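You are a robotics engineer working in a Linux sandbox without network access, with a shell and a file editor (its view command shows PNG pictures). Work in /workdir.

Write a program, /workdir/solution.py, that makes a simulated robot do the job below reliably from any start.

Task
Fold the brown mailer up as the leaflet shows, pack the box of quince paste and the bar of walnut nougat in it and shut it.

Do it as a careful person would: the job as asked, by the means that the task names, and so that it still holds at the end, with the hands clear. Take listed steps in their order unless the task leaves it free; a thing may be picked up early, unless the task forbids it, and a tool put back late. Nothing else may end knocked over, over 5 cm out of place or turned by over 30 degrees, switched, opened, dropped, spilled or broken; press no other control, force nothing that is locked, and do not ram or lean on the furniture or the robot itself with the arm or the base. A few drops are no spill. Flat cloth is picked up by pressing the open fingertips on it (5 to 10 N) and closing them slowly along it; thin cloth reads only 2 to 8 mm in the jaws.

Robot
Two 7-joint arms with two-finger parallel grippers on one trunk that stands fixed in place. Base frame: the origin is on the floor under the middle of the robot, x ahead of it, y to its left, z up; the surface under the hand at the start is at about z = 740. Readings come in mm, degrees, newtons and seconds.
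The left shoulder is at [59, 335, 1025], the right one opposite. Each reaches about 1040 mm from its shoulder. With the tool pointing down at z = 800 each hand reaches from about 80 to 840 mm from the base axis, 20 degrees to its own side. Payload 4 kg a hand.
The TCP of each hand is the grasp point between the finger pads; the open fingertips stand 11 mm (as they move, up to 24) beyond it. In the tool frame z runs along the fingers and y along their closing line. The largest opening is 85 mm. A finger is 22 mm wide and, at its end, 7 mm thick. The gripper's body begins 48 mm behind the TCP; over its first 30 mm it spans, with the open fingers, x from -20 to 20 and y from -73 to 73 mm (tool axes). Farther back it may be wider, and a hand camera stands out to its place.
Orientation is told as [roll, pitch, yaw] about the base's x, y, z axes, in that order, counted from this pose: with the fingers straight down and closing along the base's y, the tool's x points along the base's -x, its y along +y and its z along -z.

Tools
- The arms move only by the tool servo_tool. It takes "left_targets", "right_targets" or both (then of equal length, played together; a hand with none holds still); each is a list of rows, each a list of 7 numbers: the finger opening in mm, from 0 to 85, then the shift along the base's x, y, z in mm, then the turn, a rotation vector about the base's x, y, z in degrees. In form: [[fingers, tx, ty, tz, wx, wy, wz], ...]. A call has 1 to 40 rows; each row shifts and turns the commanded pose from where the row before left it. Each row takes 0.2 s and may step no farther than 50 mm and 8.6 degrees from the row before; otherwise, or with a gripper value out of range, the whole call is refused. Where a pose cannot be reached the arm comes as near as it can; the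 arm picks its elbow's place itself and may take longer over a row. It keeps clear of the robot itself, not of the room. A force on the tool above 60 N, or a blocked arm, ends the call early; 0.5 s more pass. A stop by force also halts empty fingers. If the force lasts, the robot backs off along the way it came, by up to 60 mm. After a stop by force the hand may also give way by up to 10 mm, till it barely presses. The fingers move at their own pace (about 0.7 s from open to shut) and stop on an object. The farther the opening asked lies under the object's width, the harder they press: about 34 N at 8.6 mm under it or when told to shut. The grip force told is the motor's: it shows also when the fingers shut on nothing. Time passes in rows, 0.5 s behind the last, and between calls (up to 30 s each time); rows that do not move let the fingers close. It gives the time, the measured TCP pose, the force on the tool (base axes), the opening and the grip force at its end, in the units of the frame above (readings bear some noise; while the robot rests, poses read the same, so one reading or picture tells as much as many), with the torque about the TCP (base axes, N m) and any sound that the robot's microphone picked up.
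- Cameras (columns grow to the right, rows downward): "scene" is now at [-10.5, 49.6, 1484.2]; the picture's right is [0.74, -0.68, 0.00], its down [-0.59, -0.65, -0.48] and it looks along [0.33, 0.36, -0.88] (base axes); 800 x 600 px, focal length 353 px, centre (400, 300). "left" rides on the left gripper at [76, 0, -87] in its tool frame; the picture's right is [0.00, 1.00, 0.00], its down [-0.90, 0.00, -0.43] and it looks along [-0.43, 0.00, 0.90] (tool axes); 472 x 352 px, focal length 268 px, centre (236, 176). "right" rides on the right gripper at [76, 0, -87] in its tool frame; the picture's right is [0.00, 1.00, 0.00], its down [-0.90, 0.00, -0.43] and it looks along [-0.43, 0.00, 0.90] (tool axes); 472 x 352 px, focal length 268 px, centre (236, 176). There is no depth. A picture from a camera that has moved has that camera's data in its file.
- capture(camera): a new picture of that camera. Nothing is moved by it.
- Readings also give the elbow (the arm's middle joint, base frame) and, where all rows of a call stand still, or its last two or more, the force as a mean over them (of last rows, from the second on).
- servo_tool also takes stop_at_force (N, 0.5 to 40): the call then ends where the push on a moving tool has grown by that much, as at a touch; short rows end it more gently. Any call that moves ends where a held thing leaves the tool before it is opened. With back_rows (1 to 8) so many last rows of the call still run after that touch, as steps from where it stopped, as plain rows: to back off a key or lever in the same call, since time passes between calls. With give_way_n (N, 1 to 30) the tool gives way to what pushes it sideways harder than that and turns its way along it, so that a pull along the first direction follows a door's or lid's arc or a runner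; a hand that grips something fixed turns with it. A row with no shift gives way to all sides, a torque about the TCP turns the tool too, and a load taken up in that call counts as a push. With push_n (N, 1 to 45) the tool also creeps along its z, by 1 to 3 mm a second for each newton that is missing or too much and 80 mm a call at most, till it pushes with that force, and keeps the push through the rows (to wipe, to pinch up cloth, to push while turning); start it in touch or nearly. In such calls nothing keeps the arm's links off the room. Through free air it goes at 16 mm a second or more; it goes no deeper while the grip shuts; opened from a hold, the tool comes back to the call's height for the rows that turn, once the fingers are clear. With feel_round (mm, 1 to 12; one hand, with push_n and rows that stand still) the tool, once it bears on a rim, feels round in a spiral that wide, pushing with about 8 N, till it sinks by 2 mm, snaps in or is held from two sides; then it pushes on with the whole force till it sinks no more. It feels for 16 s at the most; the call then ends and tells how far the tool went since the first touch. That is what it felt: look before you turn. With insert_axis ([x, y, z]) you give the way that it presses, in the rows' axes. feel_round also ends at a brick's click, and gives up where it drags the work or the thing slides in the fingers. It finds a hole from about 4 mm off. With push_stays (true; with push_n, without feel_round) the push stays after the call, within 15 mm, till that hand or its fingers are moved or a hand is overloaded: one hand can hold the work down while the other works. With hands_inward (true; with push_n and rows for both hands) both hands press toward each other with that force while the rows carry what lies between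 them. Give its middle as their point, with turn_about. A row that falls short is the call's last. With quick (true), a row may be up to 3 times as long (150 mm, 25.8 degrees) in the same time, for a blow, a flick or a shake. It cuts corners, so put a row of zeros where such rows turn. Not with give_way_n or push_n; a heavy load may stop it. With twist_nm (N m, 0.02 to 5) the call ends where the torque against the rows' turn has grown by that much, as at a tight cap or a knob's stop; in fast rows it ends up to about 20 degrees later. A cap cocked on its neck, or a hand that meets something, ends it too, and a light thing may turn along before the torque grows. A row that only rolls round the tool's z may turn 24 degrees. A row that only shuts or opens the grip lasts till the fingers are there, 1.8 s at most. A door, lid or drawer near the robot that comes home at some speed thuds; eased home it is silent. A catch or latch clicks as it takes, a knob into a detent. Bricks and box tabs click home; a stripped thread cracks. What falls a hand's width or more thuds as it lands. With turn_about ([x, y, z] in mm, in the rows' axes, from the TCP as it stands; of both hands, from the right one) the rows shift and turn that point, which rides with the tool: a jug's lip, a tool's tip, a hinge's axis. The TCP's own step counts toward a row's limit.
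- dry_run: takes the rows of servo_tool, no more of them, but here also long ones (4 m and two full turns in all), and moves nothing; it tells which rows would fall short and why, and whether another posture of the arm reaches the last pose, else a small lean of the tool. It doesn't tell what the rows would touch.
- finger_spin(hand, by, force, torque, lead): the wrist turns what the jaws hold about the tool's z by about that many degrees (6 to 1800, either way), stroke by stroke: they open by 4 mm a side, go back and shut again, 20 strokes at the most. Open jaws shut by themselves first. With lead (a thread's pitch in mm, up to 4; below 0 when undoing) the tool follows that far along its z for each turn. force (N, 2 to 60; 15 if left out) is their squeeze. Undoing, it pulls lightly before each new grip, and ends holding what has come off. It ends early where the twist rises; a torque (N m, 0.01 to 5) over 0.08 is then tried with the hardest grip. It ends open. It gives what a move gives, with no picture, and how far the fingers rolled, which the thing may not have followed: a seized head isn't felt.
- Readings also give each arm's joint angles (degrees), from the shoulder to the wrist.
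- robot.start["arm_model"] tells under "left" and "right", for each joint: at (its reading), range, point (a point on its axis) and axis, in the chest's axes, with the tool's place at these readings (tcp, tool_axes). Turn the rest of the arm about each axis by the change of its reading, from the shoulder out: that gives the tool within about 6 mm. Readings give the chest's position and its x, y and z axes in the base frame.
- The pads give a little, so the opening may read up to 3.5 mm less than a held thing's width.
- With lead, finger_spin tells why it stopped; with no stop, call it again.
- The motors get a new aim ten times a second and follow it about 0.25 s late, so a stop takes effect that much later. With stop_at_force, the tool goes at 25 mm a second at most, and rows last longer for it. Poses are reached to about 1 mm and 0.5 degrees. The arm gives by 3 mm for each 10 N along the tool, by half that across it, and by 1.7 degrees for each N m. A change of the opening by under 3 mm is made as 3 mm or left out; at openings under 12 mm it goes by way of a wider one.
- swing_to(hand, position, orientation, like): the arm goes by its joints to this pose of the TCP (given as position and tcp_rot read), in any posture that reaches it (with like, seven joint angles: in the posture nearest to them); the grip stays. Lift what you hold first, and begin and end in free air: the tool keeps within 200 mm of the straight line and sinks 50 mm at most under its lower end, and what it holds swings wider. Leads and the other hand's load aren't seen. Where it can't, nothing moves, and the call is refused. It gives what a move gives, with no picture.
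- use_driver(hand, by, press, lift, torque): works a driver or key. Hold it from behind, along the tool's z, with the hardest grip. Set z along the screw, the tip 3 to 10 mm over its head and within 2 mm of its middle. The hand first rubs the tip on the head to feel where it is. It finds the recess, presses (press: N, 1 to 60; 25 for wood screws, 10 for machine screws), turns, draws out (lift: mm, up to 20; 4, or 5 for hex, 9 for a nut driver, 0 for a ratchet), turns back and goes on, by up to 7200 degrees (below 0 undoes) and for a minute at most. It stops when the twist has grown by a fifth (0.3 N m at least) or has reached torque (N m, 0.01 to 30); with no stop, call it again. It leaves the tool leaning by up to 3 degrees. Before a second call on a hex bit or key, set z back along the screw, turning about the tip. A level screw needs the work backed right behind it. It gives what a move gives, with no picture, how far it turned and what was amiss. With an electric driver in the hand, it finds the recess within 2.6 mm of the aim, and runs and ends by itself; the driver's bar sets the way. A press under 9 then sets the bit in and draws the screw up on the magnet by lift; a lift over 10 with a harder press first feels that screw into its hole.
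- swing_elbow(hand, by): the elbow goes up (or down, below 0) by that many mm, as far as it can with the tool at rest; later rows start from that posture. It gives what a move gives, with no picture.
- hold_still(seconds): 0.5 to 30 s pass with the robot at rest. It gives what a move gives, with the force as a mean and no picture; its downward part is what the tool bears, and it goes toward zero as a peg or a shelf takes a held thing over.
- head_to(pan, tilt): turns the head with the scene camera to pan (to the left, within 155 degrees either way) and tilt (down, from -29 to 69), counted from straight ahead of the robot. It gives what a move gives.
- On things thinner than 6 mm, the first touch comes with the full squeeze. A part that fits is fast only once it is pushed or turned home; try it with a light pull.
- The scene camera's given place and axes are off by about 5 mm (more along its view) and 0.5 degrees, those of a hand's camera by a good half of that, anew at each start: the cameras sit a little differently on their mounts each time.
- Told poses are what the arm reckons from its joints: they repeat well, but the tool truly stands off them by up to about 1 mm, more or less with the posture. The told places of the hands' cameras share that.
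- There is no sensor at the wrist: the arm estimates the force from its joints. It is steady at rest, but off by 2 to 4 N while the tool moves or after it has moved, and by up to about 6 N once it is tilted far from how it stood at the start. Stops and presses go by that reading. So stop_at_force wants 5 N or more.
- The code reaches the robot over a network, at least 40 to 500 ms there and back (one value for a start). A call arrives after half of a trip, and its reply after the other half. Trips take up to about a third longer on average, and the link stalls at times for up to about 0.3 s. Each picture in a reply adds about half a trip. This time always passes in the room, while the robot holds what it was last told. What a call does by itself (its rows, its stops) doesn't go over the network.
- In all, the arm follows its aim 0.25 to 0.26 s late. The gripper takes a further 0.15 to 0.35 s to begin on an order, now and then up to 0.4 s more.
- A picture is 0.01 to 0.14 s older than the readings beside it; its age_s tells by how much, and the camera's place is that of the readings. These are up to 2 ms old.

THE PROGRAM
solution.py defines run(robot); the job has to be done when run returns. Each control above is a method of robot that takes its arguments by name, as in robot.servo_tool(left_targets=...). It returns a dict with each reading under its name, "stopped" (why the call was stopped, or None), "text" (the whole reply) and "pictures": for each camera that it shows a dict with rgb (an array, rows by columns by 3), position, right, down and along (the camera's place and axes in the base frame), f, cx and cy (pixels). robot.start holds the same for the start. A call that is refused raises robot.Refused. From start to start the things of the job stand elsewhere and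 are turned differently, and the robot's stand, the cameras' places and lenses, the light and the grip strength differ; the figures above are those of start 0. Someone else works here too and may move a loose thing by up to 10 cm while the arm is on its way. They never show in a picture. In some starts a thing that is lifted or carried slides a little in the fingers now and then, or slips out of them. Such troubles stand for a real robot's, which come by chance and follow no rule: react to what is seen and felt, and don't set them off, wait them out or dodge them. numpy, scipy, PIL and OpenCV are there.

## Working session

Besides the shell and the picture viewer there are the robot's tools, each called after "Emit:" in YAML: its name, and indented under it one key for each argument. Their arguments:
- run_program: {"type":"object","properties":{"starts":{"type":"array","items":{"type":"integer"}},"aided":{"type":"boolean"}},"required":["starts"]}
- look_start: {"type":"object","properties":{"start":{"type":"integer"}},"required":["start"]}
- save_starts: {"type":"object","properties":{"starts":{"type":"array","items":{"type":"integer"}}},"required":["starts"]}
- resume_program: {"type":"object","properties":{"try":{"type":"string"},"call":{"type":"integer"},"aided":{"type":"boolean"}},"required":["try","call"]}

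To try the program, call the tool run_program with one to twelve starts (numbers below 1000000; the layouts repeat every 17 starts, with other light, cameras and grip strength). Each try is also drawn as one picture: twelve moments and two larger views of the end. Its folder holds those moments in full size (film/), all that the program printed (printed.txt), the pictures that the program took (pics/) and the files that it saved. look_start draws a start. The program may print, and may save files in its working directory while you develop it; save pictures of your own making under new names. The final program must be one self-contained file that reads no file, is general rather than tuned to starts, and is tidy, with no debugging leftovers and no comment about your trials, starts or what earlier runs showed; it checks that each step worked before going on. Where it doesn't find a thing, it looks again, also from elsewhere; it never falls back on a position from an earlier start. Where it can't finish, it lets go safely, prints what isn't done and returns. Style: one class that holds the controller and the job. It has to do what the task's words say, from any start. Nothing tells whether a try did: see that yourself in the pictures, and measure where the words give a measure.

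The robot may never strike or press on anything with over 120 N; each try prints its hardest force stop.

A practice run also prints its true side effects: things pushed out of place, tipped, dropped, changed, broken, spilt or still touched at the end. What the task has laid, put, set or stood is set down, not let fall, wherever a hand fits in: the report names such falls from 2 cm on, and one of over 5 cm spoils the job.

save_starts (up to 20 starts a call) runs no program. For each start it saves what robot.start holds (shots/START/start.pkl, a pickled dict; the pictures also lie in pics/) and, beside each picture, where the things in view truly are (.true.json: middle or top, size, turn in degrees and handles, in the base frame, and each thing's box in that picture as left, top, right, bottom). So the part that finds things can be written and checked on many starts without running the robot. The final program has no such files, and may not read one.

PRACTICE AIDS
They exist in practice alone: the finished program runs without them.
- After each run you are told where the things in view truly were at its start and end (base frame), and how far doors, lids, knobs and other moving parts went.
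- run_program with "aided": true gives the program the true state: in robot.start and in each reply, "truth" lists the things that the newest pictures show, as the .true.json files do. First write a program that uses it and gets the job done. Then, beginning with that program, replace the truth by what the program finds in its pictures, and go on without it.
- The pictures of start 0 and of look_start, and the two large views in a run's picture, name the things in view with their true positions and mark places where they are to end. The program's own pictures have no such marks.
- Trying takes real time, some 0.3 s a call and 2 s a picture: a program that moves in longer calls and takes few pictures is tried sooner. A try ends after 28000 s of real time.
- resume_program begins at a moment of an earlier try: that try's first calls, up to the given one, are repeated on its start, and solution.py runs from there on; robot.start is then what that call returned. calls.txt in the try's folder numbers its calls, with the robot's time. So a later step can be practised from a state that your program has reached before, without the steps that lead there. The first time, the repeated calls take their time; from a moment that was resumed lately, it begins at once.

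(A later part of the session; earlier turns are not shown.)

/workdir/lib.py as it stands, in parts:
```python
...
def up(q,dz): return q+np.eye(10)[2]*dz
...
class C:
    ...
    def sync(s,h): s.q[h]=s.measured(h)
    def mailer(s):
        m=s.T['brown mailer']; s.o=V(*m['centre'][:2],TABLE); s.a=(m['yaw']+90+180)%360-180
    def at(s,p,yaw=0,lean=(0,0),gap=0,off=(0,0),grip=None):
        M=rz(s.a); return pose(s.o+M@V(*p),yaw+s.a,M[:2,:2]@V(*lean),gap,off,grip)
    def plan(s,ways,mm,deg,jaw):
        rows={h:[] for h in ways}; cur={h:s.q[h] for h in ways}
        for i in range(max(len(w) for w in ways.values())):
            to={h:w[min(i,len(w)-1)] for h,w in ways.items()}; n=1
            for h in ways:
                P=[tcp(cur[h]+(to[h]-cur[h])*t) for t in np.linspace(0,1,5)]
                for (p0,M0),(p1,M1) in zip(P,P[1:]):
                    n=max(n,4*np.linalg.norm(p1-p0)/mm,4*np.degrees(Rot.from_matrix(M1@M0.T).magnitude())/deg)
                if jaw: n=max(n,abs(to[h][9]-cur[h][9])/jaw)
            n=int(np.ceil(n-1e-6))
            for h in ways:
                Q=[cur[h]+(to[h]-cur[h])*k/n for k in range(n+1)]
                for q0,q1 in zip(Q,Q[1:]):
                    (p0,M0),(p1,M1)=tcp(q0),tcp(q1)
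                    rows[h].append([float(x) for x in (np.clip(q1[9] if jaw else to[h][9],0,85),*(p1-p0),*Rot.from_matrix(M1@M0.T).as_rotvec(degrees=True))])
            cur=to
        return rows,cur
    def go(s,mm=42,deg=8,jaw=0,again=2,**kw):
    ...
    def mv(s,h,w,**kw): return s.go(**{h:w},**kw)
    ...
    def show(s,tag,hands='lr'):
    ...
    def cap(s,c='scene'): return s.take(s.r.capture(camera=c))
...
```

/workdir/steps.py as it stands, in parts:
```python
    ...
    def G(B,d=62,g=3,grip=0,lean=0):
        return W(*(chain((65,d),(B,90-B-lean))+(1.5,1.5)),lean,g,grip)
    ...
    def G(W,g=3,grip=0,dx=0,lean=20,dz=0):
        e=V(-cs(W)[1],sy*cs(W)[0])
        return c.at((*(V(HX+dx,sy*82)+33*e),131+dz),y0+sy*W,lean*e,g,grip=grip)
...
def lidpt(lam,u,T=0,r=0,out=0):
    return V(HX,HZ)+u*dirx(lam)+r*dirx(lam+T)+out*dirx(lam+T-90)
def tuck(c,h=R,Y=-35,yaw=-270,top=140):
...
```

```bash
cd /workdir && cat steps.py && cat ex/i4.py && cat mk last mont.py film.py util.py
```

```text
YAW={L:-360,R:0}; SY={L:1,R:-1}
def pin(c,h,q,f=34):
    """press the blank down; the mailer frame follows the finger"""
    c.mv(h,[up(q,100),up(q,12)]); c.mv(h,up(q,1.5),mm=6); p0=c.measured(h)[:2]
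    c.mv(h,[c.q[h]]*5,push_n=f,push_stays=True); d=c.measured(h)[:2]-p0
    c.o[:2]+=d; c.show(f'pin moved {np.round(d,1)}',h[0])
def shift(c,dx,dy=0): c.o=c.o+rz(c.a)@V(dx,dy,0)
def front(c):
    c.swing(L,c.at((42,-30,150),-90,(15,0)),45); pin(c,L,c.at((42,-30,3),-90,(15,0)),36)
    P=edge(c,R,(-56.5,-30),180,0,-1)
    c.mv(R,P(80,150)); z0,r=seat(c,R,P,64.5,180); shift(c,64.5-r)
    c.mv(R,[P(*((64.5-p)*cs(a)+(0,z0))) for a,p in ((10,11),(20,11),(30,10),(45,7))],mm=2.5); c.show('lift','r')
    c.mv(R,[P(60,28),P(72,18),P(72,4)],mm=8)
    c.mv(R,[P(*((64.5-p)*cs(a)+(0,-13))) for a,p in ((16,6),(30,6),(45,5),(60,3),(75,2))],mm=5)
    O=lambda a,r,lean:P(*(r*cs(a)+1.5*cs(a-90)+(0,1.5)),lean)
    c.mv(R,[O(*a) for a in ((90,50,0),(105,50,5),(120,48,12),(135,46,18),(147,45,22))],mm=5); c.show('over','r')
    for a in(157,167): c.mv(R,O(a,45,22),mm=3); c.show(f'over{a}','r')
    c.mv(R,[P(-25,42,18),P(-5,50,10),P(35,60),P(45,120)],mm=12); c.unpin(L); c.show('done','r')
def back(c):
    q=c.at((-22,-10,5),0,(-12,0))
    c.go(left=c.at((200,0,150),-180),right=up(q,130))
    pin(c,R,q,36)
    P=edge(c,L,(56.5,-10),0,-180,-1)
    z0,r=seat(c,L,P,233.5,0,9); shift(c,r-233.5)
    c.mv(L,[P(*(p*cs(a)+(0,z0))) for a,p in ((4,225),(8,225),(14,225),(22,224),(28,222))],mm=4); c.show('lift','l')
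    c.mv(L,[P(228,50),P(240,30),P(240,3)],mm=15)
    def E(a,p,lean=0,m=17): return P(*(p*cs(a)-m*cs(90-lean)),lean)
    c.mv(L,[E(*a) for a in ((5,228),(12,228),(20,228),(30,229),(40,229),(55,228))],mm=10); c.show('up','l')
    c.mv(L,[E(*a) for a in ((40,232),(25,236),(15,245))]+[P(235,130)],mm=25)
    def W(x,z,lean=0,g=70,grip=None): return c.at((56.5+x,110,z),-90,(lean,0),g,(0,g/2),grip)
    c.mv(L,[W(180,130,12),W(175,30,12),W(168,5,12)],mm=30); c.show('wing','l')
    def H(B,l,lean,m=32,**k): return W(*(chain((65,94),(B,l))-m*cs(90-lean)+(0,1.5)),lean,**k)
    c.mv(L,[H(8,14,12,34),H(18,24,12),H(34,31,8),H(52,36,0)],mm=10); c.show('push','l')
    def G(B,d=62,g=3,grip=0,lean=0):
        return W(*(chain((65,d),(B,90-B-lean))+(1.5,1.5)),lean,g,grip)
    c.mv(L,G(52,62,10,10),jaw=8); c.mv(L,[G(52)]*4); c.show('grip','l')
    c.mv(L,[G(62,65),G(75,68),G(90,69)],mm=5); c.show('top','l')
    F0=c.last['left_force'][2]
    for d in range(62,40,-5):
        c.mv(L,G(90,d),mm=4); c.show(f'd{d}','l')
        if c.last['left_force'][2]>5: break
    d=c.measured(L)[2]-TABLE-66.5+.5
    c.mv(L,[G(a,d) for a in (90,105,120,130,140)],mm=6); c.show(f'140 d={d:.1f}','l')
    for a in(150,160): c.mv(L,G(a,d),mm=5); c.show(f'a{a}','l')
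    c.mv(L,[G(a,d) for a in (140,125,110,95)]+[G(80,d,lean=8)],mm=10,deg=4); c.show('return','l')
    q=G(80,d,20,20,8); c.mv(L,q); c.show('open','l')
    q=q.copy(); q[:3]+=rz(c.a)@V(0,70,10); c.mv(L,[q,up(q,80)]); c.show('done','r')
def ear(c,h,sx,F,top=160,hh=30,r=38,lean=45):
    sy=SY[h]; H=V(sx*56.5,sy*90,1.5); e=V(0,sy,0)
    ty=V(0,sy*cs(lean)[0],-cs(lean)[1])
    def E(a,clear=0,r=r,dF=0):
        cf,sf=cs(F+dF); u=V(sx*cf,0,sf); n=V(-sx*sf,0,cf)
        ca,sa=cs(a); m=sa*e-ca*n
        return c.at(H+hh*u+r*(ca*e+sa*n)+m*(1.5+clear+11*abs(m[0])+7*abs(m@ty)),YAW[h],(0,sy*lean))
    q=E(-20,24,r+30); c.mv(h,[up(q,90),q,E(-20,20)])
    c.mv(h,[E(a) for a in (-20,0,20,45,70,90,110,130,145,top)],mm=7); c.show('over',h[0])
    c.mv(h,[E(130,4),E(100,4),E(70,8),E(70,30),up(E(70,45),70)],mm=15); c.show('off',h[0])
def ears(c):
    c.mv(L,c.at((60,230,200),-90)); c.swing(L,c.at((60,200,160),-360,(0,45)),60)
    ear(c,L,1,72); ear(c,L,-1,78)
    c.unpin(R); c.cap(); c.mailer()
    c.mv(R,c.at((0,-200,160),0,(0,-45)))
    c.swing(L,c.at((-5,50,160),-90),45); pin(c,L,c.at((-5,50,3),-90))
    ear(c,R,1,70); ear(c,R,-1,76)
def wall_pose(c,h,X=0):
    sy=SY[h]
    def S(y,z,lean=0,g=0,t=6.5,grip=None): return c.at((X,sy*(93.2+y),z),YAW[h],(0,sy*lean),g,(0,-sy*(g/2+t)),grip)
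    return S
def lift_side(c,h):
    P=wall_pose(c,h)
    c.mv(h,P(145,120))
    z0,r=seat(c,h,P,134.5,90*SY[h],10)
    c.mv(h,[P(*(V(r-62,z0)+(62-p)*cs(a))) for a,p in ((10,10),(20,10),(30,9),(42,7),(52,6))],mm=2.5); c.show('lift',h[0])
    c.mv(h,[P(128,32),P(142,20),P(142,z0+4)],mm=10)
    return r
def hold_ears(c):
    def Q(a,dz=0):
        x,z=47.5*cs(a)+48*cs(a+90)+(56.5,1.5)
        return c.at((0,97,z+dz),-90,gap=2*x-7)
    c.unpin(L); c.mv(L,[Q(62,70),Q(62,8)])
    for a in(62,70,78,85,90):
        c.mv(L,Q(a,-.5),jaw=4,mm=3)
    c.mv(L,[c.q[L]]*5,push_n=22,push_stays=True)
    c.show('held','l')
def side(c,h,r=133):
    S=wall_pose(c,h)
    def E(O,I,push=0,lean=0,m=14,T=8):
        e=chain((65.1,6.9,62-push),(O,T,I))+(r-134,1.5)
        return S(*(e-m*cs(90-lean)),lean)
    def K(O,I,r=41,t=6.5,g=0,lean=0,grip=None,T=10):
        return S(*(chain((65.1,6.9,r),(O,T,I))+(0,1.5)+1.5*cs(O+T+I-90)),lean,g,t,grip)
    c.mv(h,[E(0,16,3,T=0),E(3,25,3),E(12,33,2,5),E(28,38,1,10)],mm=5); c.show('edge',h[0])
    c.mv(h,[K(48,38,lean=10),K(64,42,lean=10,g=12),K(77,50,lean=10,g=40)],mm=7,jaw=5); c.show('rise',h[0])
    c.mv(h,[K(84,70,lean=10,g=48),K(85,86,lean=8,g=48)],mm=6,jaw=5); c.show('flat',h[0])
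    def N(O,I,T=10,r=35,margin=0):
        y,z=chain((65.1,6.9,r),(O,T,I))+(0,1.5)+1.5*cs(O+T+I-90)
        return S(y,z,0,2+65*cs(O)[0]+margin-y,0)
    c.mv(h,N(86,105,10,35,3),mm=3,jaw=3); c.show('crease',h[0])
    c.mv(h,[K(85,86,lean=8,g=48),K(77,55,lean=10,g=60,t=22),up(K(77,55,lean=10,g=60,t=22),70)],mm=12,jaw=6); c.show('off',h[0])
def hold_wall(c,h,X=0,to=None,f=30,t=0):
    G=lambda g,grip=None:c.at((X,SY[h]*89.8,30),YAW[h],(-t,0),gap=g,grip=grip)
    c.mv(h,[up(G(30),80),G(30)],mm=25); c.mv(h,[G(10,0)]*2)
    if to: c.o[:2]=to[:2]; c.a=to[2]; c.mv(h,G(10,0),mm=15,deg=4)
    c.mv(h,[G(10,0)]*5,push_n=f,push_stays=True); p=c.measured(h)[:2]; c.o[:2]+=p-G(10)[:2]; c.show('hold',h[0])
def let_go(c,h):
    c.sync(h); c.mv(h,up(c.q[h],10)); q=c.q[h].copy(); q[6]=q[9]=26; c.mv(h,[q]*2); c.sync(h); c.mv(h,up(c.q[h],120)); c.sync(h)
def close_side(c,h,free=None,t=37,X=28):
    sy=SY[h]
    def A(O,lean=25,g=56,back=0):
        y,z=52*cs(O)+1.5*cs(O-90)+(0,1.5)+back*cs(O-lean)
        return c.at((X,sy*(93.2+y),z),YAW[h],(0,sy*(lean+90-O)),g,(0,sy*g/2))
    def N(g,z,t=t,y=1.5,grip=None): return c.at((X,sy*(93.2+y),z+11*cs(t)[1]),YAW[h],(-t,0),g,(0,sy*g/2),grip)
    c.mv(h,[up(A(50,back=70),50),A(46,back=70),A(46)],mm=20); c.show('in',h[0])
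    c.mv(h,[A(O) for O in (55,65,75,83,91)],mm=6); c.show('upright',h[0])
    c.mv(h,[A(91,12,46),N(35,53,0)],mm=5,jaw=4,deg=4); c.show('flat',h[0])
    c.mv(h,[N(31,46,10),N(30,34),N(30,27)],mm=5,jaw=4,deg=5); c.show('down',h[0])
    c.mv(h,[N(21,20),N(15,14)],mm=2,jaw=3); c.show('g15',h[0])
    if free: c.unpin(free)
    def step(dz,grip,mm=2):
        F=c.last[h+'_force']; q=c.q[h].copy(); q[:3]+=(F[0]/2,F[1]/2,dz); q[9]=grip
        r=c.mv(h,q,mm=mm); c.show(f'dz{dz} g{grip}',h[0]); return 'click' in c.heard
    c.heard=''
    c.mv(h,N(10,12,grip=8.3),mm=.5); c.show('g8',h[0])
    for k in range(9):
        if step(-5,8.3) or c.last[h+'_force'][2]>38: break
    for g in (13,5,13,5,13):
        if step(-1,g,.4) and g==13: break
    z=c.measured(h)[2]-TABLE-11*cs(t)[1]
    c.mv(h,[N(16,z,y=4.5),N(30,25,y=12)],mm=5); c.mv(h,up(c.q[h],100)); c.show('open',h[0])
HX,HZ=57.6,66.4
def wing(c,h,top=132):
    sy=SY[h]; y0={L:-270,R:-90}[h]
    def G(W,g=3,grip=0,dx=0,lean=20,dz=0):
        e=V(-cs(W)[1],sy*cs(W)[0])
        return c.at((*(V(HX+dx,sy*82)+33*e),131+dz),y0+sy*W,lean*e,g,grip=grip)
    c.mv(h,[G(0,70,70,18,dz=110),G(0,70,70,18)],mm=25); c.show('around',h[0])
    c.mv(h,[G(0,8,8),G(0),G(0)],mm=4,jaw=10); c.show('grip',h[0])
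    for W in(30,60,90,top): c.mv(h,[G(W-15),G(W,lean=20 if W<100 else 16)],mm=8,deg=6); c.show(f'W{W}',h[0])
    c.mv(h,[G(110),G(90),G(72)],mm=12); c.show('back',h[0])
    c.mv(h,[G(72,40,40,8),G(72,40,40,8),G(72,40,40,8,dz=120)],mm=25); c.show('off',h[0])
def dirx(a): return V(-cs(a)[1],cs(a)[0])
def lidpt(lam,u,T=0,r=0,out=0):
    return V(HX,HZ)+u*dirx(lam)+r*dirx(lam+T)+out*dirx(lam+T-90)
def tuck(c,h=R,Y=-35,yaw=-270,top=140):
    def G(lam,T,g=3,grip=0,tilt=None,r=25,dx=0,dz=0):
        x,z=lidpt(lam,109.7,T,r,1.5)
        return c.at((x+dx,Y,z+dz),yaw,(-(lam+T if tilt is None else tilt),0),g,(0,g/2),grip)
    c.mv(h,[G(0,0,70,70,dx=50,dz=75),G(0,0,70,70,dx=50)],mm=25); c.show('around',h[0])
    c.mv(h,[G(0,0,8,8),G(0,0),G(0,0)],mm=5,jaw=10); c.show('grip',h[0])
    c.mv(h,[G(-T/7,T) for T in range(10,71,10)],mm=12,deg=6); c.show('T70',h[0])
    c.mv(h,[G(-10,T,g,g,60) for T,g in((80,20),(95,34),(110,44))],mm=6,jaw=6); c.show('T110',h[0])
    c.mv(h,[G(-10,T,48,48,65) for T in(125,top)],mm=6,jaw=6); c.show('top',h[0])
    c.mv(h,[G(-10,T,48,48,60) for T in(120,100,80)]+[G(-10,80,60,60,60,dx=-60,dz=40)],mm=12); c.show('off',h[0])
def shut(c,h,Y=0,yaw=-90):
    sg=-1 if yaw==-90 else 1
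    def A(lam,u,tilt,g,up=0):
        x,z=lidpt(lam,u,out=1.5+up)
        return c.at((x,Y,z),yaw,(-tilt,0),g,(0,sg*g/2))
    def Vs(lam,T,a=28,b=36):
        d=lidpt(lam,109.7,T,b,1.5)-lidpt(lam,109.7-a,out=1.5)
        return A(lam,109.7-a,np.degrees(np.arctan2(-d[1],-d[0])),min(85,np.hypot(*d)))
    q=A(-18,96,-12,85); c.mv(h,[up(q,90),q],mm=25); c.show('behind',h[0])
    for lam,u in((0,94),(15,91),(25,88),(35,85),(45,82)):
        c.mv(h,A(lam,u,-12,85),mm=6); c.show(f'lam{lam}',h[0])
    c.cap()
    for lam,T in((48,55),(48,75),(48,95),(50,112),(58,112),(64,110),(70,105)):
        c.mv(h,Vs(lam,T),mm=4,jaw=4,deg=4); c.show(f'V{lam},{T}',h[0])
    c.mv(h,A(72,82,15,70),mm=4,jaw=8,deg=4); c.show('opened',h[0])
    for lam in(80,88,92,96):
        c.mv(h,A(lam,82,0,70),mm=4); c.show(f'lam{lam}',h[0])
    c.mv(h,up(c.q[h],120),mm=10); c.show('off',h[0])
def job(robot):
    c=C(robot); c.mailer(); c.mute=('rfe','rbe','lfe','lbe','rO','rI','rT','lO','lI','lT','B','F'); c.feet=False
    c.mv(L,c.at((-38,130,200),-300)); let_go(c,R); c.mv(R,c.at((20,-150,240),-90))
    hold_wall(c,L,X=-36,t=12); c.cap()
    wing(c,R); print('calls',c.n-1)
    tuck(c); c.cap(); c.mv(R,c.at((-60,-250,250),-180)); let_go(c,L); c.mv(L,c.at((-60,200,280),-270)); c.mv(L,c.at((0,100,280),-90)); c.cap(); c.mailer(); print('calls',c.n-1)
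    shut(c,L); c.wait(3); c.cap(); c.cap(L); c.show('end','lrj')
#!/bin/bash
cat lib.py steps.py ex/$1.py > solution.py
#!/bin/bash
cat $(ls -d runs/* | tail -1)/printed.txt
import sys,glob
from PIL import Image,ImageDraw
run=sys.argv[1]
if run=='l': run=sorted(glob.glob('runs/*/'))[-1]
else: run=sorted(glob.glob(f'runs/{run}*/'))[-1]
pat=sys.argv[2] if len(sys.argv)>2 else 'left'
fs=[f for f in sorted(glob.glob(run+'pics/*.png')) if any(p in f for p in pat.split(',')) and '/000_' not in f]
if len(sys.argv)>3: fs=eval('fs['+sys.argv[3]+']')
w,h=472,352
cols=min(4,len(fs)); rows=(len(fs)+cols-1)//cols
W=Image.new('RGB',(w*cols,h*rows))
for i,f in enumerate(fs):
    im=Image.open(f).convert('RGB')
    if im.size!=(w,h): im=im.crop((164,124,164+w,124+h))
    im=im.point(lambda v:int(255*(v/255)**0.7)); ImageDraw.Draw(im).text((4,4),f.split('/')[-1],fill=(0,255,255))
    W.paste(im,((i%cols)*w,(i//cols)*h))
W.save('pics/a.png'); print(len(fs))
import sys,glob
from PIL import Image,ImageDraw
run=sorted(glob.glob('runs/*/' if sys.argv[1]=='l' else f'runs/{sys.argv[1]}*/'))[-1]
fs=sorted(glob.glob(run+'film/*.png'))
if len(sys.argv)>2: fs=eval('fs['+sys.argv[2]+']')
box=eval(sys.argv[3]) if len(sys.argv)>3 else (270,80,470,240)
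w,h=400,320; cols=min(4,len(fs)); W=Image.new('RGB',(w*cols,h*((len(fs)+cols-1)//cols)))
for i,f in enumerate(fs):
    im=Image.open(f).convert('RGB').crop(box).resize((w,h),Image.BICUBIC).point(lambda v:int(255*(v/255)**0.7)); ImageDraw.Draw(im).text((4,4),f.split('/')[-1],fill=(0,255,255))
    W.paste(im,((i%cols)*w,(i//cols)*h))
W.save('pics/a.png')
import json,numpy as np,cv2,glob,os
from PIL import Image
def load(path):
    c=json.load(open(path.replace('.png','.json')))
    c={k:np.array(v) if isinstance(v,list) else v for k,v in c.items()}
    c['rgb']=np.array(Image.open(path).convert('RGB'))
    return c
def proj(c,P):
    d=np.asarray(P,float)-c['position']; z=d@c['along']
    return np.stack([c['cx']+c['f']*(d@c['right'])/z,c['cy']+c['f']*(d@c['down'])/z],-1)
def rect(c,o,a,xs,ys,z,s):
    X,Y=np.meshgrid(np.arange(xs[1],xs[0],-1/s),np.arange(ys[1],ys[0],-1/s),indexing='ij')
    P=np.stack([o[0]+X*np.cos(a)-Y*np.sin(a),o[1]+X*np.sin(a)+Y*np.cos(a),X*0+z],-1)
    uv=proj(c,P).astype(np.float32)-0.5
    return cv2.remap(c['rgb'],uv[...,0],uv[...,1],cv2.INTER_CUBIC)
```

```bash
cd /workdir && ls runs | tail -5 && ./last && ls runs/062_start0 runs/062_start0/pics && tail -30 runs/062_start0/calls.txt | cut -c1-200
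```

```text
058_start0
059_start0
060_start0
061_start0
062_start0
[8] hold | l(-36.0,89.8,30.9) F(-7.2,1.7,27.8) g9.5/34.1 | m[-1, 0, 2] y1 t0 lW=67 L=-12
[10] around | r(75.1,-114.5,131.3) F(-2.0,-0.9,0.2) g70.0/0.0 | m[0, 0, 2] y1 t0 lW=67 L=-12
[11] grip | r(56.8,-114.2,131.4) F(-0.6,-1.7,0.4) g2.7/28.8 | m[0, 0, 2] y1 t0 lW=67
[12] W30 | r(40.8,-109.6,132.5) F(-1.0,-0.7,-0.3) g3.1/28.6 | m[0, 0, 2] y1 t0 lW=67 rW=30
[13] W60 | r(28.5,-97.5,132.6) F(-1.2,0.1,-1.6) g3.1/28.5 | m[1, 0, 2] y0 t0 lW=67 rW=60
[14] W90 | r(23.8,-81.1,132.6) F(-0.2,-1.3,-0.2) g2.7/29.4 | m[1, 0, 2] y0 t0 lW=67 rW=90
[15] W132 | r(32.4,-61.1,132.8) F(2.8,-0.2,0.9) g3.7/28.9 | m[0, -1, 2] y-1 t0 lW=67 L=-4 rW=131
[16] back | r(25.8,-91.8,131.8) F(2.3,-1.9,-1.0) g2.7/28.3 | m[2, 0, 2] y1 t0 lW=67 rW=72
[17] off | r(32.9,-92.0,252.5) F(0.6,0.1,-2.2) g40.1/0.1 | m[3, 0, 2] y1 t0 lW=67 L=-11 rW=67
calls 17
!! None ['ow 7 (row 7: joint 4 at its end (1 is at the shoulder); short by 12.0 mm and 8.0 degrees)']
[18] abort | l(-32.1,89.4,28.5) F(-2.9,3.4,30.1) g9.5/33.5 | r(54.6,-86.1,263.1) F(-2.1,-0.8,-1.3) g70.0/0.0 | m[3, 0, 2] y1 t0 lW=67 L=-11 rW=67 J[-26, 37, -36, 126, 67, 23, 116]sw22[49, 64, 42, 3, -36, 104, -73]sw-16
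runs/062_start0:
calls.txt
film
film.png
pics
printed.txt
solution.py

runs/062_start0/pics:
282_left.json
282_left.png
291_scene.json
291_scene.png
215 482.0 s servo_tool
216 482.2 s capture
217 485.1 s servo_tool
218 488.1 s servo_tool
219 490.0 s servo_tool
220 491.9 s servo_tool
221 493.9 s servo_tool
222 496.2 s servo_tool
223 498.7 s servo_tool
224 500.9 s servo_tool
225 501.1 s capture
226 501.5 s capture
227 504.9 s servo_tool
228 506.7 s servo_tool
229 508.2 s servo_tool
230 510.3 s servo_tool
231 513.4 s servo_tool
232 517.3 s servo_tool
233 519.0 s servo_tool
234 520.8 s servo_tool
235 521.0 s capture
236 523.5 s servo_tool
237 527.5 s servo_tool
238 529.4 s servo_tool
239 531.4 s servo_tool
240 533.3 s servo_tool
241 535.7 s servo_tool
242 538.4 s servo_tool
243 540.5 s servo_tool
244 543.1 s servo_tool
```

View /workdir/start0/pics/000_scene.png

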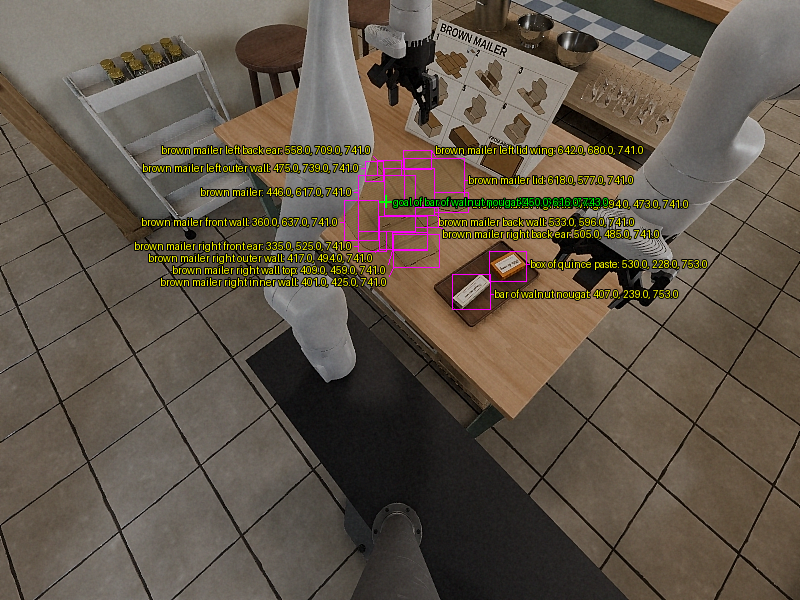

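View /workdir/runs/062_start0/film.png

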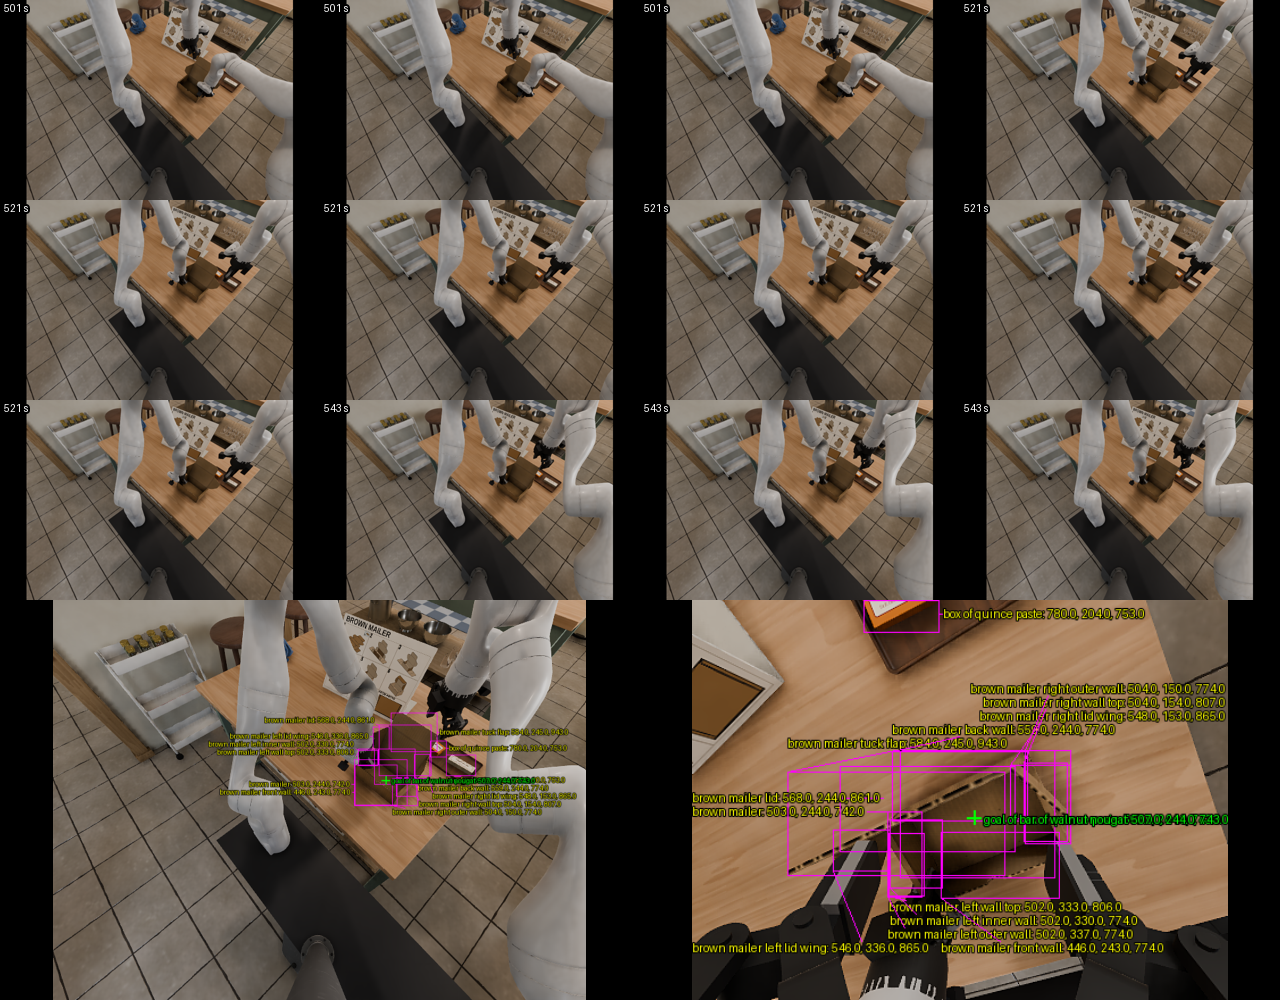

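```bash
cd /workdir && ls pics; cat ex/f1.py; cat geo.py | head -50; cat maps.py
```

```text
a.png
m0.png
m1.png
m2.png
def run(robot):
    c=C(robot); c.mailer()
    def tr():
        print([(n[:12],c.T[n]['centre'],c.T[n]['yaw']) for n in c.seen if 'mailer' not in n])
    c.go(right=pose((420,-150,950),0,gap=0))
    t=V(462,234); a=-5
    def G(t,a,z,g,grip=None,lean=(0,0)):
        p=t+cs(a+90)*69
        return pose((*p,TABLE+z),a-180,lean,gap=g,grip=grip)
    c.mv(L,G(t,a,130,30)); c.show('over','lj')
    c.mv(L,G(t,a,5.5,30),mm=25); c.mv(L,G(t,a,5.5,4,0)); c.wait(.5); c.show('grip','l')
    c.mv(L,[G(V(600,180),40,5.5,4,0),G(V(780,135),90,5.5,4,0)],mm=15,deg=4); c.show('park','lj')
    c.mv(L,G(V(780,135),90,5.5,30)); c.mv(L,G(V(780,135),90,120,30)); c.cap(L); tr()
    for g,press,mm in((85,15,12),(85,15,4),(85,15,30),(0,15,12),(0,6,12),(85,25,12)):
        c.mailer()
        c.mv(L,c.at((0,0,20),-90,gap=g)); c.touch(L,c.at((0,0,3),-90,gap=g))
        z=c.q[L][2]-TABLE-press/3; c.mv(L,c.at((0,0,z),-90,gap=g)); c.show(f'press {g} {press} {mm}','l')
        c.o=c.o+V(-11,-60,0); c.a+=2
        c.mv(L,c.at((0,0,z),-90,gap=g),mm=mm,deg=3); c.show('  drag','l')
        c.mv(L,c.at((0,0,20),-90,gap=g))
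    for k in range(2):
        c.mailer(); g=85
        c.mv(L,c.at((0,0,20),-90,gap=g)); c.touch(L,c.at((0,0,3),-90,gap=g))
        z=c.q[L][2]-TABLE-5; c.mv(L,c.at((0,0,z),-90,gap=g))
        c.o=V(385,240,TABLE); c.a=0
        c.mv(L,c.at((0,0,z),-90,gap=g),mm=12,deg=3); c.show('  final','lj')
        c.mv(L,c.at((0,0,20),-90,gap=g))
    c.mv(L,c.at((0,0,200),-90,gap=0)); c.mv(L,c.at((50,200,250),-90,gap=0)); c.cap(); c.show('end','l'); tr()
import json,pickle,numpy as np,collections
acc=collections.defaultdict(lambda: collections.defaultdict(list))
for s in range(17):
    T={}
    for c in ['scene','left','right']:
        for t in json.load(open(f'shots/{s}/pics/000_{c}.true.json'))['things']: T[t['name']]=t
    m=T['brown mailer']; c=np.array(m['centre']); 
    # refine yaw from pivots
    if 'brown mailer lid' in T:
        d=np.array(T['brown mailer lid']['centre'])-c
        a=np.arctan2(d[1],d[0])
    else: a=np.radians(m['yaw']+90)
    R=np.array([[np.cos(a),np.sin(a),0],[-np.sin(a),np.cos(a),0],[0,0,1]])
    for n,t in T.items():
        if 'mailer' in n:
            for k in ['centre','pivot','top']:
                if k in t: acc[n][k].append(R@(np.array(t[k])-c))
            if 'axis' in t: acc[n]['axis'].append(R@np.array(t['axis']))
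            if 'handles' in t: acc[n]['handle'].append(R@(np.array(t['handles'][0])-c))
            if 'shut_open' in t: acc[n]['so'].append(t['shut_open']+[t['now']])
for n in sorted(acc):
    print(n,{k:np.round(np.mean(v,0),1).tolist() for k,v in acc[n].items()},len(acc[n].get('centre',[])))
from util import *
ims=[]
for s in range(17):
    c=load(f'shots/{s}/pics/000_scene.png')
    im=rect(c,(0,0),0,(150,1150),(-500,1250),740,0.27).copy()
    im=(255*(im/255.)**0.7).astype(np.uint8)
    def px(x,y): return (int((1250-y)*.27),int((1150-x)*.27))
    for x in range(200,1150,200): cv2.line(im,px(x,-500),px(x,1250),(0,255,255),1); cv2.putText(im,str(x),px(x,-380),0,.35,(0,255,255))
    for y in range(-400,1250,200): cv2.line(im,px(150,y),px(1150,y),(0,255,255),1); cv2.putText(im,str(y),px(160,y),0,.35,(0,255,255))
    cv2.putText(im,str(s),(5,20),0,.7,(255,0,0),2)
    ims.append(im)
ims+= [ims[0]*0]*3
Image.fromarray(np.vstack([np.hstack(ims[i:i+4]) for i in range(0,20,4)])).save('pics/a.png')
```

```bash
cd /workdir && cat > ex/j1.py <<'EOF'
def job(robot):
    c=C(robot); c.mailer(); c.mute=('rfe','rbe','lfe','lbe','rO','rI','rT','lO','lI','lT','B','F'); c.feet=False
    c.q[L][6]=10; c.q[L][9]=0; c.sync(L); c.mv(L,up(c.q[L],10)); c.sync(L)
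    q=c.q[L].copy(); q[:2]+=(-70,-70); q2=c.q[R].copy(); q2[:3]+=(-70,-90,30)
    c.go(left=q,right=q2,mm=15); c.mv(L,[c.q[L]]*5,push_n=30,push_stays=True); c.cap(); c.mailer(); c.show('moved','lrj')
    print('calls',c.n-1)
    tuck(c); c.cap(); c.show('end','lrj'); print('calls',c.n-1)
EOF
./mk j1
```

```text
(no output)
```

Emit:
resume_program:
  try: "062_start0"
  call: 243
  aided: true

```text
start 0: the program ran to its end; ended at 550 s after 5 calls; force stops 0; side effects: gift tray was pushed out of place; gift left side is still touched; gift left inner is still touched; gift front is still touched; picture: runs/063_start0/film.png
truly, at the start (base frame, mm): brown mailer middle [446.0, 617.0, 741.0], turned -103.0 degrees; box of quince paste middle [530.0, 228.0, 753.0], turned 169.0 degrees; brown mailer inside top [450.0, 616.0, 743.0], turned -103.0 degrees; bar of walnut nougat middle [407.0, 239.0, 753.0], turned 180.0 degrees; brown mailer back wall middle [533.0, 596.0, 741.0], turned to -0.0 degrees (shut 90.0, open 0.0); brown mailer right back ear middle [505.0, 485.0, 741.0], turned to 0.0 degrees (shut 90.0, open 0.0); brown mailer right outer wall middle [417.0, 494.0, 741.0], turned to -0.0 degrees (shut 90.0, open 0.0); brown mailer lid middle [618.0, 577.0, 741.0], turned to -0.0 degrees (shut 90.0, open 0.0); brown mailer right wall top middle [409.0, 459.0, 741.0], turned to 0.0 degrees (shut 90.0, open 0.0); brown mailer right lid wing middle [594.0, 473.0, 741.0], turned to 0.0 degrees (shut 90.0, open 0.0); brown mailer front wall middle [360.0, 637.0, 741.0], turned to 0.0 degrees (shut 90.0, open 0.0); brown mailer left back ear middle [558.0, 709.0, 741.0], turned to 0.0 degrees (shut 90.0, open 0.0); brown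 mailer right front ear middle [335.0, 525.0, 741.0], turned to -0.0 degrees (shut 90.0, open 0.0); brown mailer right inner wall middle [401.0, 425.0, 741.0], turned to 0.0 degrees (shut 90.0, open 0.0); brown mailer left outer wall middle [475.0, 739.0, 741.0], turned to -0.0 degrees (shut 90.0, open 0.0); brown mailer left lid wing middle [642.0, 680.0, 741.0], turned to 0.0 degrees (shut 90.0, open 0.0)
truly, at the end (base frame, mm): brown mailer middle [431.0, 174.0, 742.0], turned -90.0 degrees; box of quince paste middle [780.0, 204.0, 753.0], turned -96.0 degrees; brown mailer inside top [435.0, 174.0, 743.0], turned -90.0 degrees; bar of walnut nougat middle [780.0, 80.0, 753.0], turned -85.0 degrees; brown mailer left wall top middle [430.0, 263.0, 806.0], turned to 91.8 degrees (shut 90.0, open 0.0); brown mailer left inner wall middle [430.0, 260.0, 774.0], turned to 88.6 degrees (shut 90.0, open 0.0); brown mailer left outer wall middle [430.0, 267.0, 774.0], turned to 90.3 degrees (shut 90.0, open 0.0); brown mailer front wall middle [374.0, 173.0, 774.0], turned to 89.2 degrees (shut 90.0, open 0.0); brown mailer tuck flap middle [513.0, 174.0, 943.0], turned to -1.4 degrees (shut 90.0, open 0.0); brown mailer left lid wing middle [475.0, 265.0, 865.0], turned to 66.4 degrees (shut 90.0, open 0.0); brown mailer back wall middle [487.0, 174.0, 774.0], turned to 90.4 degrees (shut 90.0, open 0.0); brown mailer lid middle [497.0, 174.0, 861.0], turned to -10.8 degrees (shut 90.0, open 0.0); brown mailer right inner wall middle [431.0, 87.0, 775.0], turned to 89.7 degrees (shut 90.0, open 0.0); brown mailer right wall top middle [431.0, 83.0, 807.0], turned to 89.7 degrees (shut 90.0, open 0.0); brown mailer right outer wall middle [431.0, 80.0, 774.0], turned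 to 89.6 degrees (shut 90.0, open 0.0); brown mailer right lid wing middle [476.0, 82.0, 865.0], turned to 66.5 degrees (shut 90.0, open 0.0)
truly, parts that move: brown mailer back wall turns from 90 (shut) to 0 (open) degrees: -0 at the start, -0 to 91.2 on the way, 90.4 at the end; brown mailer right back ear turns from 90 (shut) to 0 (open) degrees: 0 at the start, 0 to 0 on the way, 0 at the end; brown mailer right outer wall turns from 90 (shut) to 0 (open) degrees: -0 at the start, -0 to 89.6 on the way, 89.6 at the end; brown mailer lid turns from 90 (shut) to 0 (open) degrees: -0 at the start, -11.5 to -0 on the way, -10.8 at the end; brown mailer right wall top turns from 90 (shut) to 0 (open) degrees: 0 at the start, 0 to 92.4 on the way, 89.7 at the end; brown mailer right lid wing turns from 90 (shut) to 0 (open) degrees: 0 at the start, -0.7 to 130.9 on the way, 66.5 at the end; brown mailer front wall turns from 90 (shut) to 0 (open) degrees: 0 at the start, 0 to 89.4 on the way, 89.2 at the end; brown mailer left back ear turns from 90 (shut) to 0 (open) degrees: 0 at the start, 0 to 0 on the way, 0 at the end
[4] moved | l(-33.7,89.9,28.5) F(-2.4,5.3,31.8) g9.5/33.9 | r(30.0,-112.2,282.8) F(-1.7,1.4,0.9) g40.1/0.1 | m[0, 0, 1] y0 t0 lW=66 L=-11 rW=66 J[-7, 31, -28, 137, 81, 18, 85]sw15[72, 24, 33, 83, -5, 58, -23]sw-15
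calls 4
!! None ['ow 12 (row 12: joint 4 at its end (1 is at the shoulder); short by 5.0 mm and 3.0 degrees)']
[5] abort | l(-33.6,89.8,28.2) F(-1.4,6.1,32.8) g9.5/33.9 | r(89.1,-49.6,277.7) F(-1.1,-2.4,-1.8) g70.0/0.0 | m[0, 0, 2] y-1 t0 lW=66 L=-11 J[-7, 31, -28, 137, 81, 18, 86]sw15[45, 63, 40, 2, -38, 112, -113]sw-13
```

```bash
cd /workdir && python - <<'EOF'
s=open('steps.py').read()
s=s.replace("""    def G(lam,T,g=3,grip=0,tilt=None,r=25,dx=0,dz=0):
        x,z=lidpt(lam,109.7,T,r,1.5)
        return c.at((x+dx,Y,z+dz),yaw,(-(lam+T if tilt is None else tilt),0),g,(0,g/2),grip)
    c.mv(h,[G(0,0,70,70,dx=50,dz=75),G(0,0,70,70,dx=50)],mm=25); c.show('around',h[0])""","""    def G(lam,T,g=3,grip=0,tilt=None,r=25,dx=0,dz=0,dy=0):
        x,z=lidpt(lam,109.7,T,r,1.5)
        return c.at((x+dx,Y+dy,z+dz),yaw,(-(lam+T if tilt is None else tilt),0),g,(0,g/2),grip)
    c.mv(h,[G(0,0,70,70,dx=50,dy=-100,dz=40),G(0,0,70,70,dx=50,dy=-100),G(0,0,70,70,dx=50)],mm=25); c.show('around',h[0]+'j')""")
open('steps.py','w').write(s)
EOF
cat > ex/j2.py <<'EOF'
def job(robot):
    c=C(robot); c.mailer(); c.mute=('rfe','rbe','lfe','lbe','rO','rI','rT','lO','lI','lT','B','F'); c.feet=False
    c.cap(); tuck(c); c.cap(); c.show('end','lrj'); print('calls',c.n-1)
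EOF
./mk j2; grep -n "" runs/063_start0/calls.txt | tail -7
```

```text
242:242 538.4 s servo_tool
243:243 540.5 s servo_tool
244:244 541.4 s servo_tool
245:245 543.8 s servo_tool
246:246 545.5 s servo_tool
247:247 545.8 s capture
248:248 549.4 s servo_tool
```

Emit:
resume_program:
  try: "063_start0"
  call: 247
  aided: true

```text
start 0: the program ran to its end; ended at 562 s after 4 calls; force stops 0; side effects: gift tray was pushed out of place; gift left side is still touched; gift left inner is still touched; gift flap is still touched; picture: runs/064_start0/film.png
truly, at the start (base frame, mm): brown mailer middle [446.0, 617.0, 741.0], turned -103.0 degrees; box of quince paste middle [530.0, 228.0, 753.0], turned 169.0 degrees; brown mailer inside top [450.0, 616.0, 743.0], turned -103.0 degrees; bar of walnut nougat middle [407.0, 239.0, 753.0], turned 180.0 degrees; brown mailer back wall middle [533.0, 596.0, 741.0], turned to -0.0 degrees (shut 90.0, open 0.0); brown mailer right back ear middle [505.0, 485.0, 741.0], turned to 0.0 degrees (shut 90.0, open 0.0); brown mailer right outer wall middle [417.0, 494.0, 741.0], turned to -0.0 degrees (shut 90.0, open 0.0); brown mailer lid middle [618.0, 577.0, 741.0], turned to -0.0 degrees (shut 90.0, open 0.0); brown mailer right wall top middle [409.0, 459.0, 741.0], turned to 0.0 degrees (shut 90.0, open 0.0); brown mailer right lid wing middle [594.0, 473.0, 741.0], turned to 0.0 degrees (shut 90.0, open 0.0); brown mailer front wall middle [360.0, 637.0, 741.0], turned to 0.0 degrees (shut 90.0, open 0.0); brown mailer left back ear middle [558.0, 709.0, 741.0], turned to 0.0 degrees (shut 90.0, open 0.0); brown mailer right front ear middle [335.0, 525.0, 741.0], turned to -0.0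 degrees (shut 90.0, open 0.0); brown mailer right inner wall middle [401.0, 425.0, 741.0], turned to 0.0 degrees (shut 90.0, open 0.0); brown mailer left outer wall middle [475.0, 739.0, 741.0], turned to -0.0 degrees (shut 90.0, open 0.0); brown mailer left lid wing middle [642.0, 680.0, 741.0], turned to 0.0 degrees (shut 90.0, open 0.0)
truly, at the end (base frame, mm): brown mailer middle [431.0, 173.0, 741.0], turned -90.0 degrees; box of quince paste middle [780.0, 204.0, 753.0], turned -96.0 degrees; brown mailer inside top [435.0, 173.0, 743.0], turned -90.0 degrees; bar of walnut nougat middle [780.0, 80.0, 753.0], turned -85.0 degrees; brown mailer left front ear middle [399.0, 263.0, 773.0], turned to 89.7 degrees (shut 90.0, open 0.0); brown mailer tuck flap middle [470.0, 173.0, 934.0], turned to 54.1 degrees (shut 90.0, open 0.0); brown mailer left wall top middle [431.0, 263.0, 806.0], turned to 91.9 degrees (shut 90.0, open 0.0); brown mailer left inner wall middle [431.0, 260.0, 774.0], turned to 88.5 degrees (shut 90.0, open 0.0); brown mailer left outer wall middle [431.0, 266.0, 774.0], turned to 90.1 degrees (shut 90.0, open 0.0); brown mailer left back ear middle [463.0, 263.0, 774.0], turned to 89.7 degrees (shut 90.0, open 0.0); brown mailer front wall middle [374.0, 173.0, 774.0], turned to 88.9 degrees (shut 90.0, open 0.0); brown mailer lid middle [492.0, 173.0, 861.0], turned to 1.6 degrees (shut 90.0, open 0.0); brown mailer left lid wing middle [469.0, 265.0, 862.0], turned to 66.4 degrees (shut 90.0, open 0.0); brown mailer right lid wing middle [470.0, 82.0, 862.0], turned to 66.5 degrees (shut 90.0, open 0.0); brown mailer back wall middle [489.0, 173.0, 774.0], turned to 87.2 degrees (shut 90.0, open 0.0); brown mailer right wall top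 middle [431.0, 83.0, 807.0], turned to 89.6 degrees (shut 90.0, open 0.0)
truly, parts that move: brown mailer back wall turns from 90 (shut) to 0 (open) degrees: -0 at the start, -0 to 90.5 on the way, 87.2 at the end; brown mailer right back ear turns from 90 (shut) to 0 (open) degrees: 0 at the start, 0 to 0 on the way, 0 at the end; brown mailer right outer wall turns from 90 (shut) to 0 (open) degrees: -0 at the start, -0 to 89.6 on the way, 89.6 at the end; brown mailer lid turns from 90 (shut) to 0 (open) degrees: -0 at the start, -10.8 to 2.7 on the way, 1.6 at the end; brown mailer right wall top turns from 90 (shut) to 0 (open) degrees: 0 at the start, 0 to 89.7 on the way, 89.6 at the end; brown mailer right lid wing turns from 90 (shut) to 0 (open) degrees: 0 at the start, 0 to 66.8 on the way, 66.5 at the end; brown mailer front wall turns from 90 (shut) to 0 (open) degrees: 0 at the start, 0 to 89.3 on the way, 88.9 at the end; brown mailer left back ear turns from 90 (shut) to 0 (open) degrees: 0 at the start, 0 to 89.7 on the way, 89.7 at the end
[2] around | r(107.5,-36.2,199.5) F(0.4,-0.8,0.1) g70.0/0.1 | m[0, 0, 2] y-1 t0 lW=66 L=-11 rW=66 J[44, 70, 49, 2, -48, 109, -131]sw-15
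[3] grip | r(58.7,-34.9,201.6) F(0.8,2.3,-0.8) g0.0/26.0 | m[0, -1, 2] y-1 t0 lW=66 L=3 rW=66
!! None ["ow 12 (row 12: the arm would meet the robot's body; short by 3.0 mm and 4.0 degrees)"]
[4] abort | l(-32.9,89.4,27.2) F(-5.4,3.6,28.6) g9.5/33.9 | r(53.2,-34.0,196.5) F(-0.9,-0.7,4.1) g0.0/25.8 | m[0, -1, 1] y-1 t0 lW=66 rW=66 T=54 J[-6, 31, -27, 137, 84, 17, 83]sw15[95, 43, 45, 93, 24, 33, -173]sw-30
```

```bash
cd /workdir && python - <<'EOF'
s=open('lib.py').read()
s=s.replace("""    def plan(s,ways""","""    def tilted(s,p,yaw,tilt,side,gap=0,off=(0,0),grip=None):
        \"\"\"hand leant by side toward +Y, then tilted toward -X\"\"\"
        M=Rot.from_euler('xy',[-side,-tilt],degrees=True).as_matrix(); z=M[:,2]
        lean=z[:2]/max(np.hypot(*z[:2]),1e-9)*np.degrees(np.arccos(np.clip(z[2],-1,1)))
        T=Rot.from_rotvec([lean[1],-lean[0],0],degrees=True).as_matrix()@M
        return s.at(p,yaw+np.degrees(np.arctan2(T[1,0],T[0,0])),lean,gap,off,grip)
    def plan(s,ways""")
open('lib.py','w').write(s)
s=open('steps.py').read()
i=s.index('def tuck(')
s=s[:i]+'''def tuck(c,h,Y=15,side=35,top=95):
    sy=SY[h]; yaw={L:-270,R:-90}[h]
    def G(lam,T,g=3,grip=0,tilt=None,r=24,dx=0,dz=0,dy=0):
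        x,z=lidpt(lam,109.7,T,r,1.5)
        return c.tilted((x+dx,sy*(Y+dy),z+dz),yaw,lam+T if tilt is None else tilt,sy*side,g,(0,-sy*g/2),grip)
    c.mv(h,[G(0,0,70,70,dx=50,dy=100,dz=60),G(0,0,70,70,dx=50,dy=40,dz=50),G(0,0,70,70,dx=50)],mm=25); c.show('around',h[0]+'j')
    c.mv(h,[G(0,0,8,8),G(0,0),G(0,0)],mm=5,jaw=10); c.show('grip',h[0])
    for T in range(20,top+1,20): c.mv(h,[G(-t/7,t) for t in (T-10,T)],mm=12,deg=6); c.show(f'T{T}',h[0]+'j'*(T>60))
    c.mv(h,[G(-t/7,t) for t in range(top-20,45,-10)],mm=12,deg=6); c.show('back',h[0])
    c.mv(h,[G(-7,50,30,30,r=24,dx=8,dz=10)]*2+[G(-7,50,30,30,r=90,dx=8,dz=10,dy=50)],mm=12); c.show('off',h[0])
def shut(c,h,Y=0,yaw=-90,side=0):
    sg=1 if yaw==-90 else -1
    def A(lam,u,tilt,g,up=0):
        x,z=lidpt(lam,u,out=1.5+up)
        return c.tilted((x,Y,z),yaw,tilt,side,g,(0,sg*g/2))
    def Vs(lam,T,a=30,b=36):
        d=lidpt(lam,109.7,T,b,1.5)-lidpt(lam,109.7-a,out=1.5)
        return A(lam,109.7-a,np.degrees(np.arctan2(-d[1],-d[0])),min(85,np.hypot(*d)))
    q=A(-18,96,-12,85); c.mv(h,[up(q,90),q],mm=25); c.show('behind',h[0])
    for lam,u in((0,94),(15,91),(25,88),(35,85),(45,82)):
        c.mv(h,A(lam,u,-12,85),mm=6); c.show(f'lam{lam}',h[0])
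    c.cap()
    for lam,T in((48,45),(48,60),(48,75),(48,95),(50,112),(58,112),(64,110),(70,105)):
        c.mv(h,Vs(lam,T),mm=4,jaw=4,deg=4); c.show(f'V{lam},{T}',h[0])
    c.mv(h,A(72,82,15,70),mm=4,jaw=8,deg=4); c.show('opened',h[0])
    for lam in(80,88,92,96):
        c.mv(h,A(lam,82,0,70),mm=4); c.show(f'lam{lam}',h[0])
    c.mv(h,up(c.q[h],120),mm=10); c.show('off',h[0])
'''
open('steps.py','w').write(s)
EOF
cat > ex/j2.py <<'EOF'
def job(robot):
    c=C(robot); c.mailer(); c.mute=('rfe','rbe','lfe','lbe','rO','rI','rT','lO','lI','lT','F','lW','rW'); c.feet=False
    c.cap(); tuck(c,R,top=100); c.cap(); c.show('end','lrj'); print('calls',c.n-1)
EOF
./mk j2
```

```text
(no output)
```

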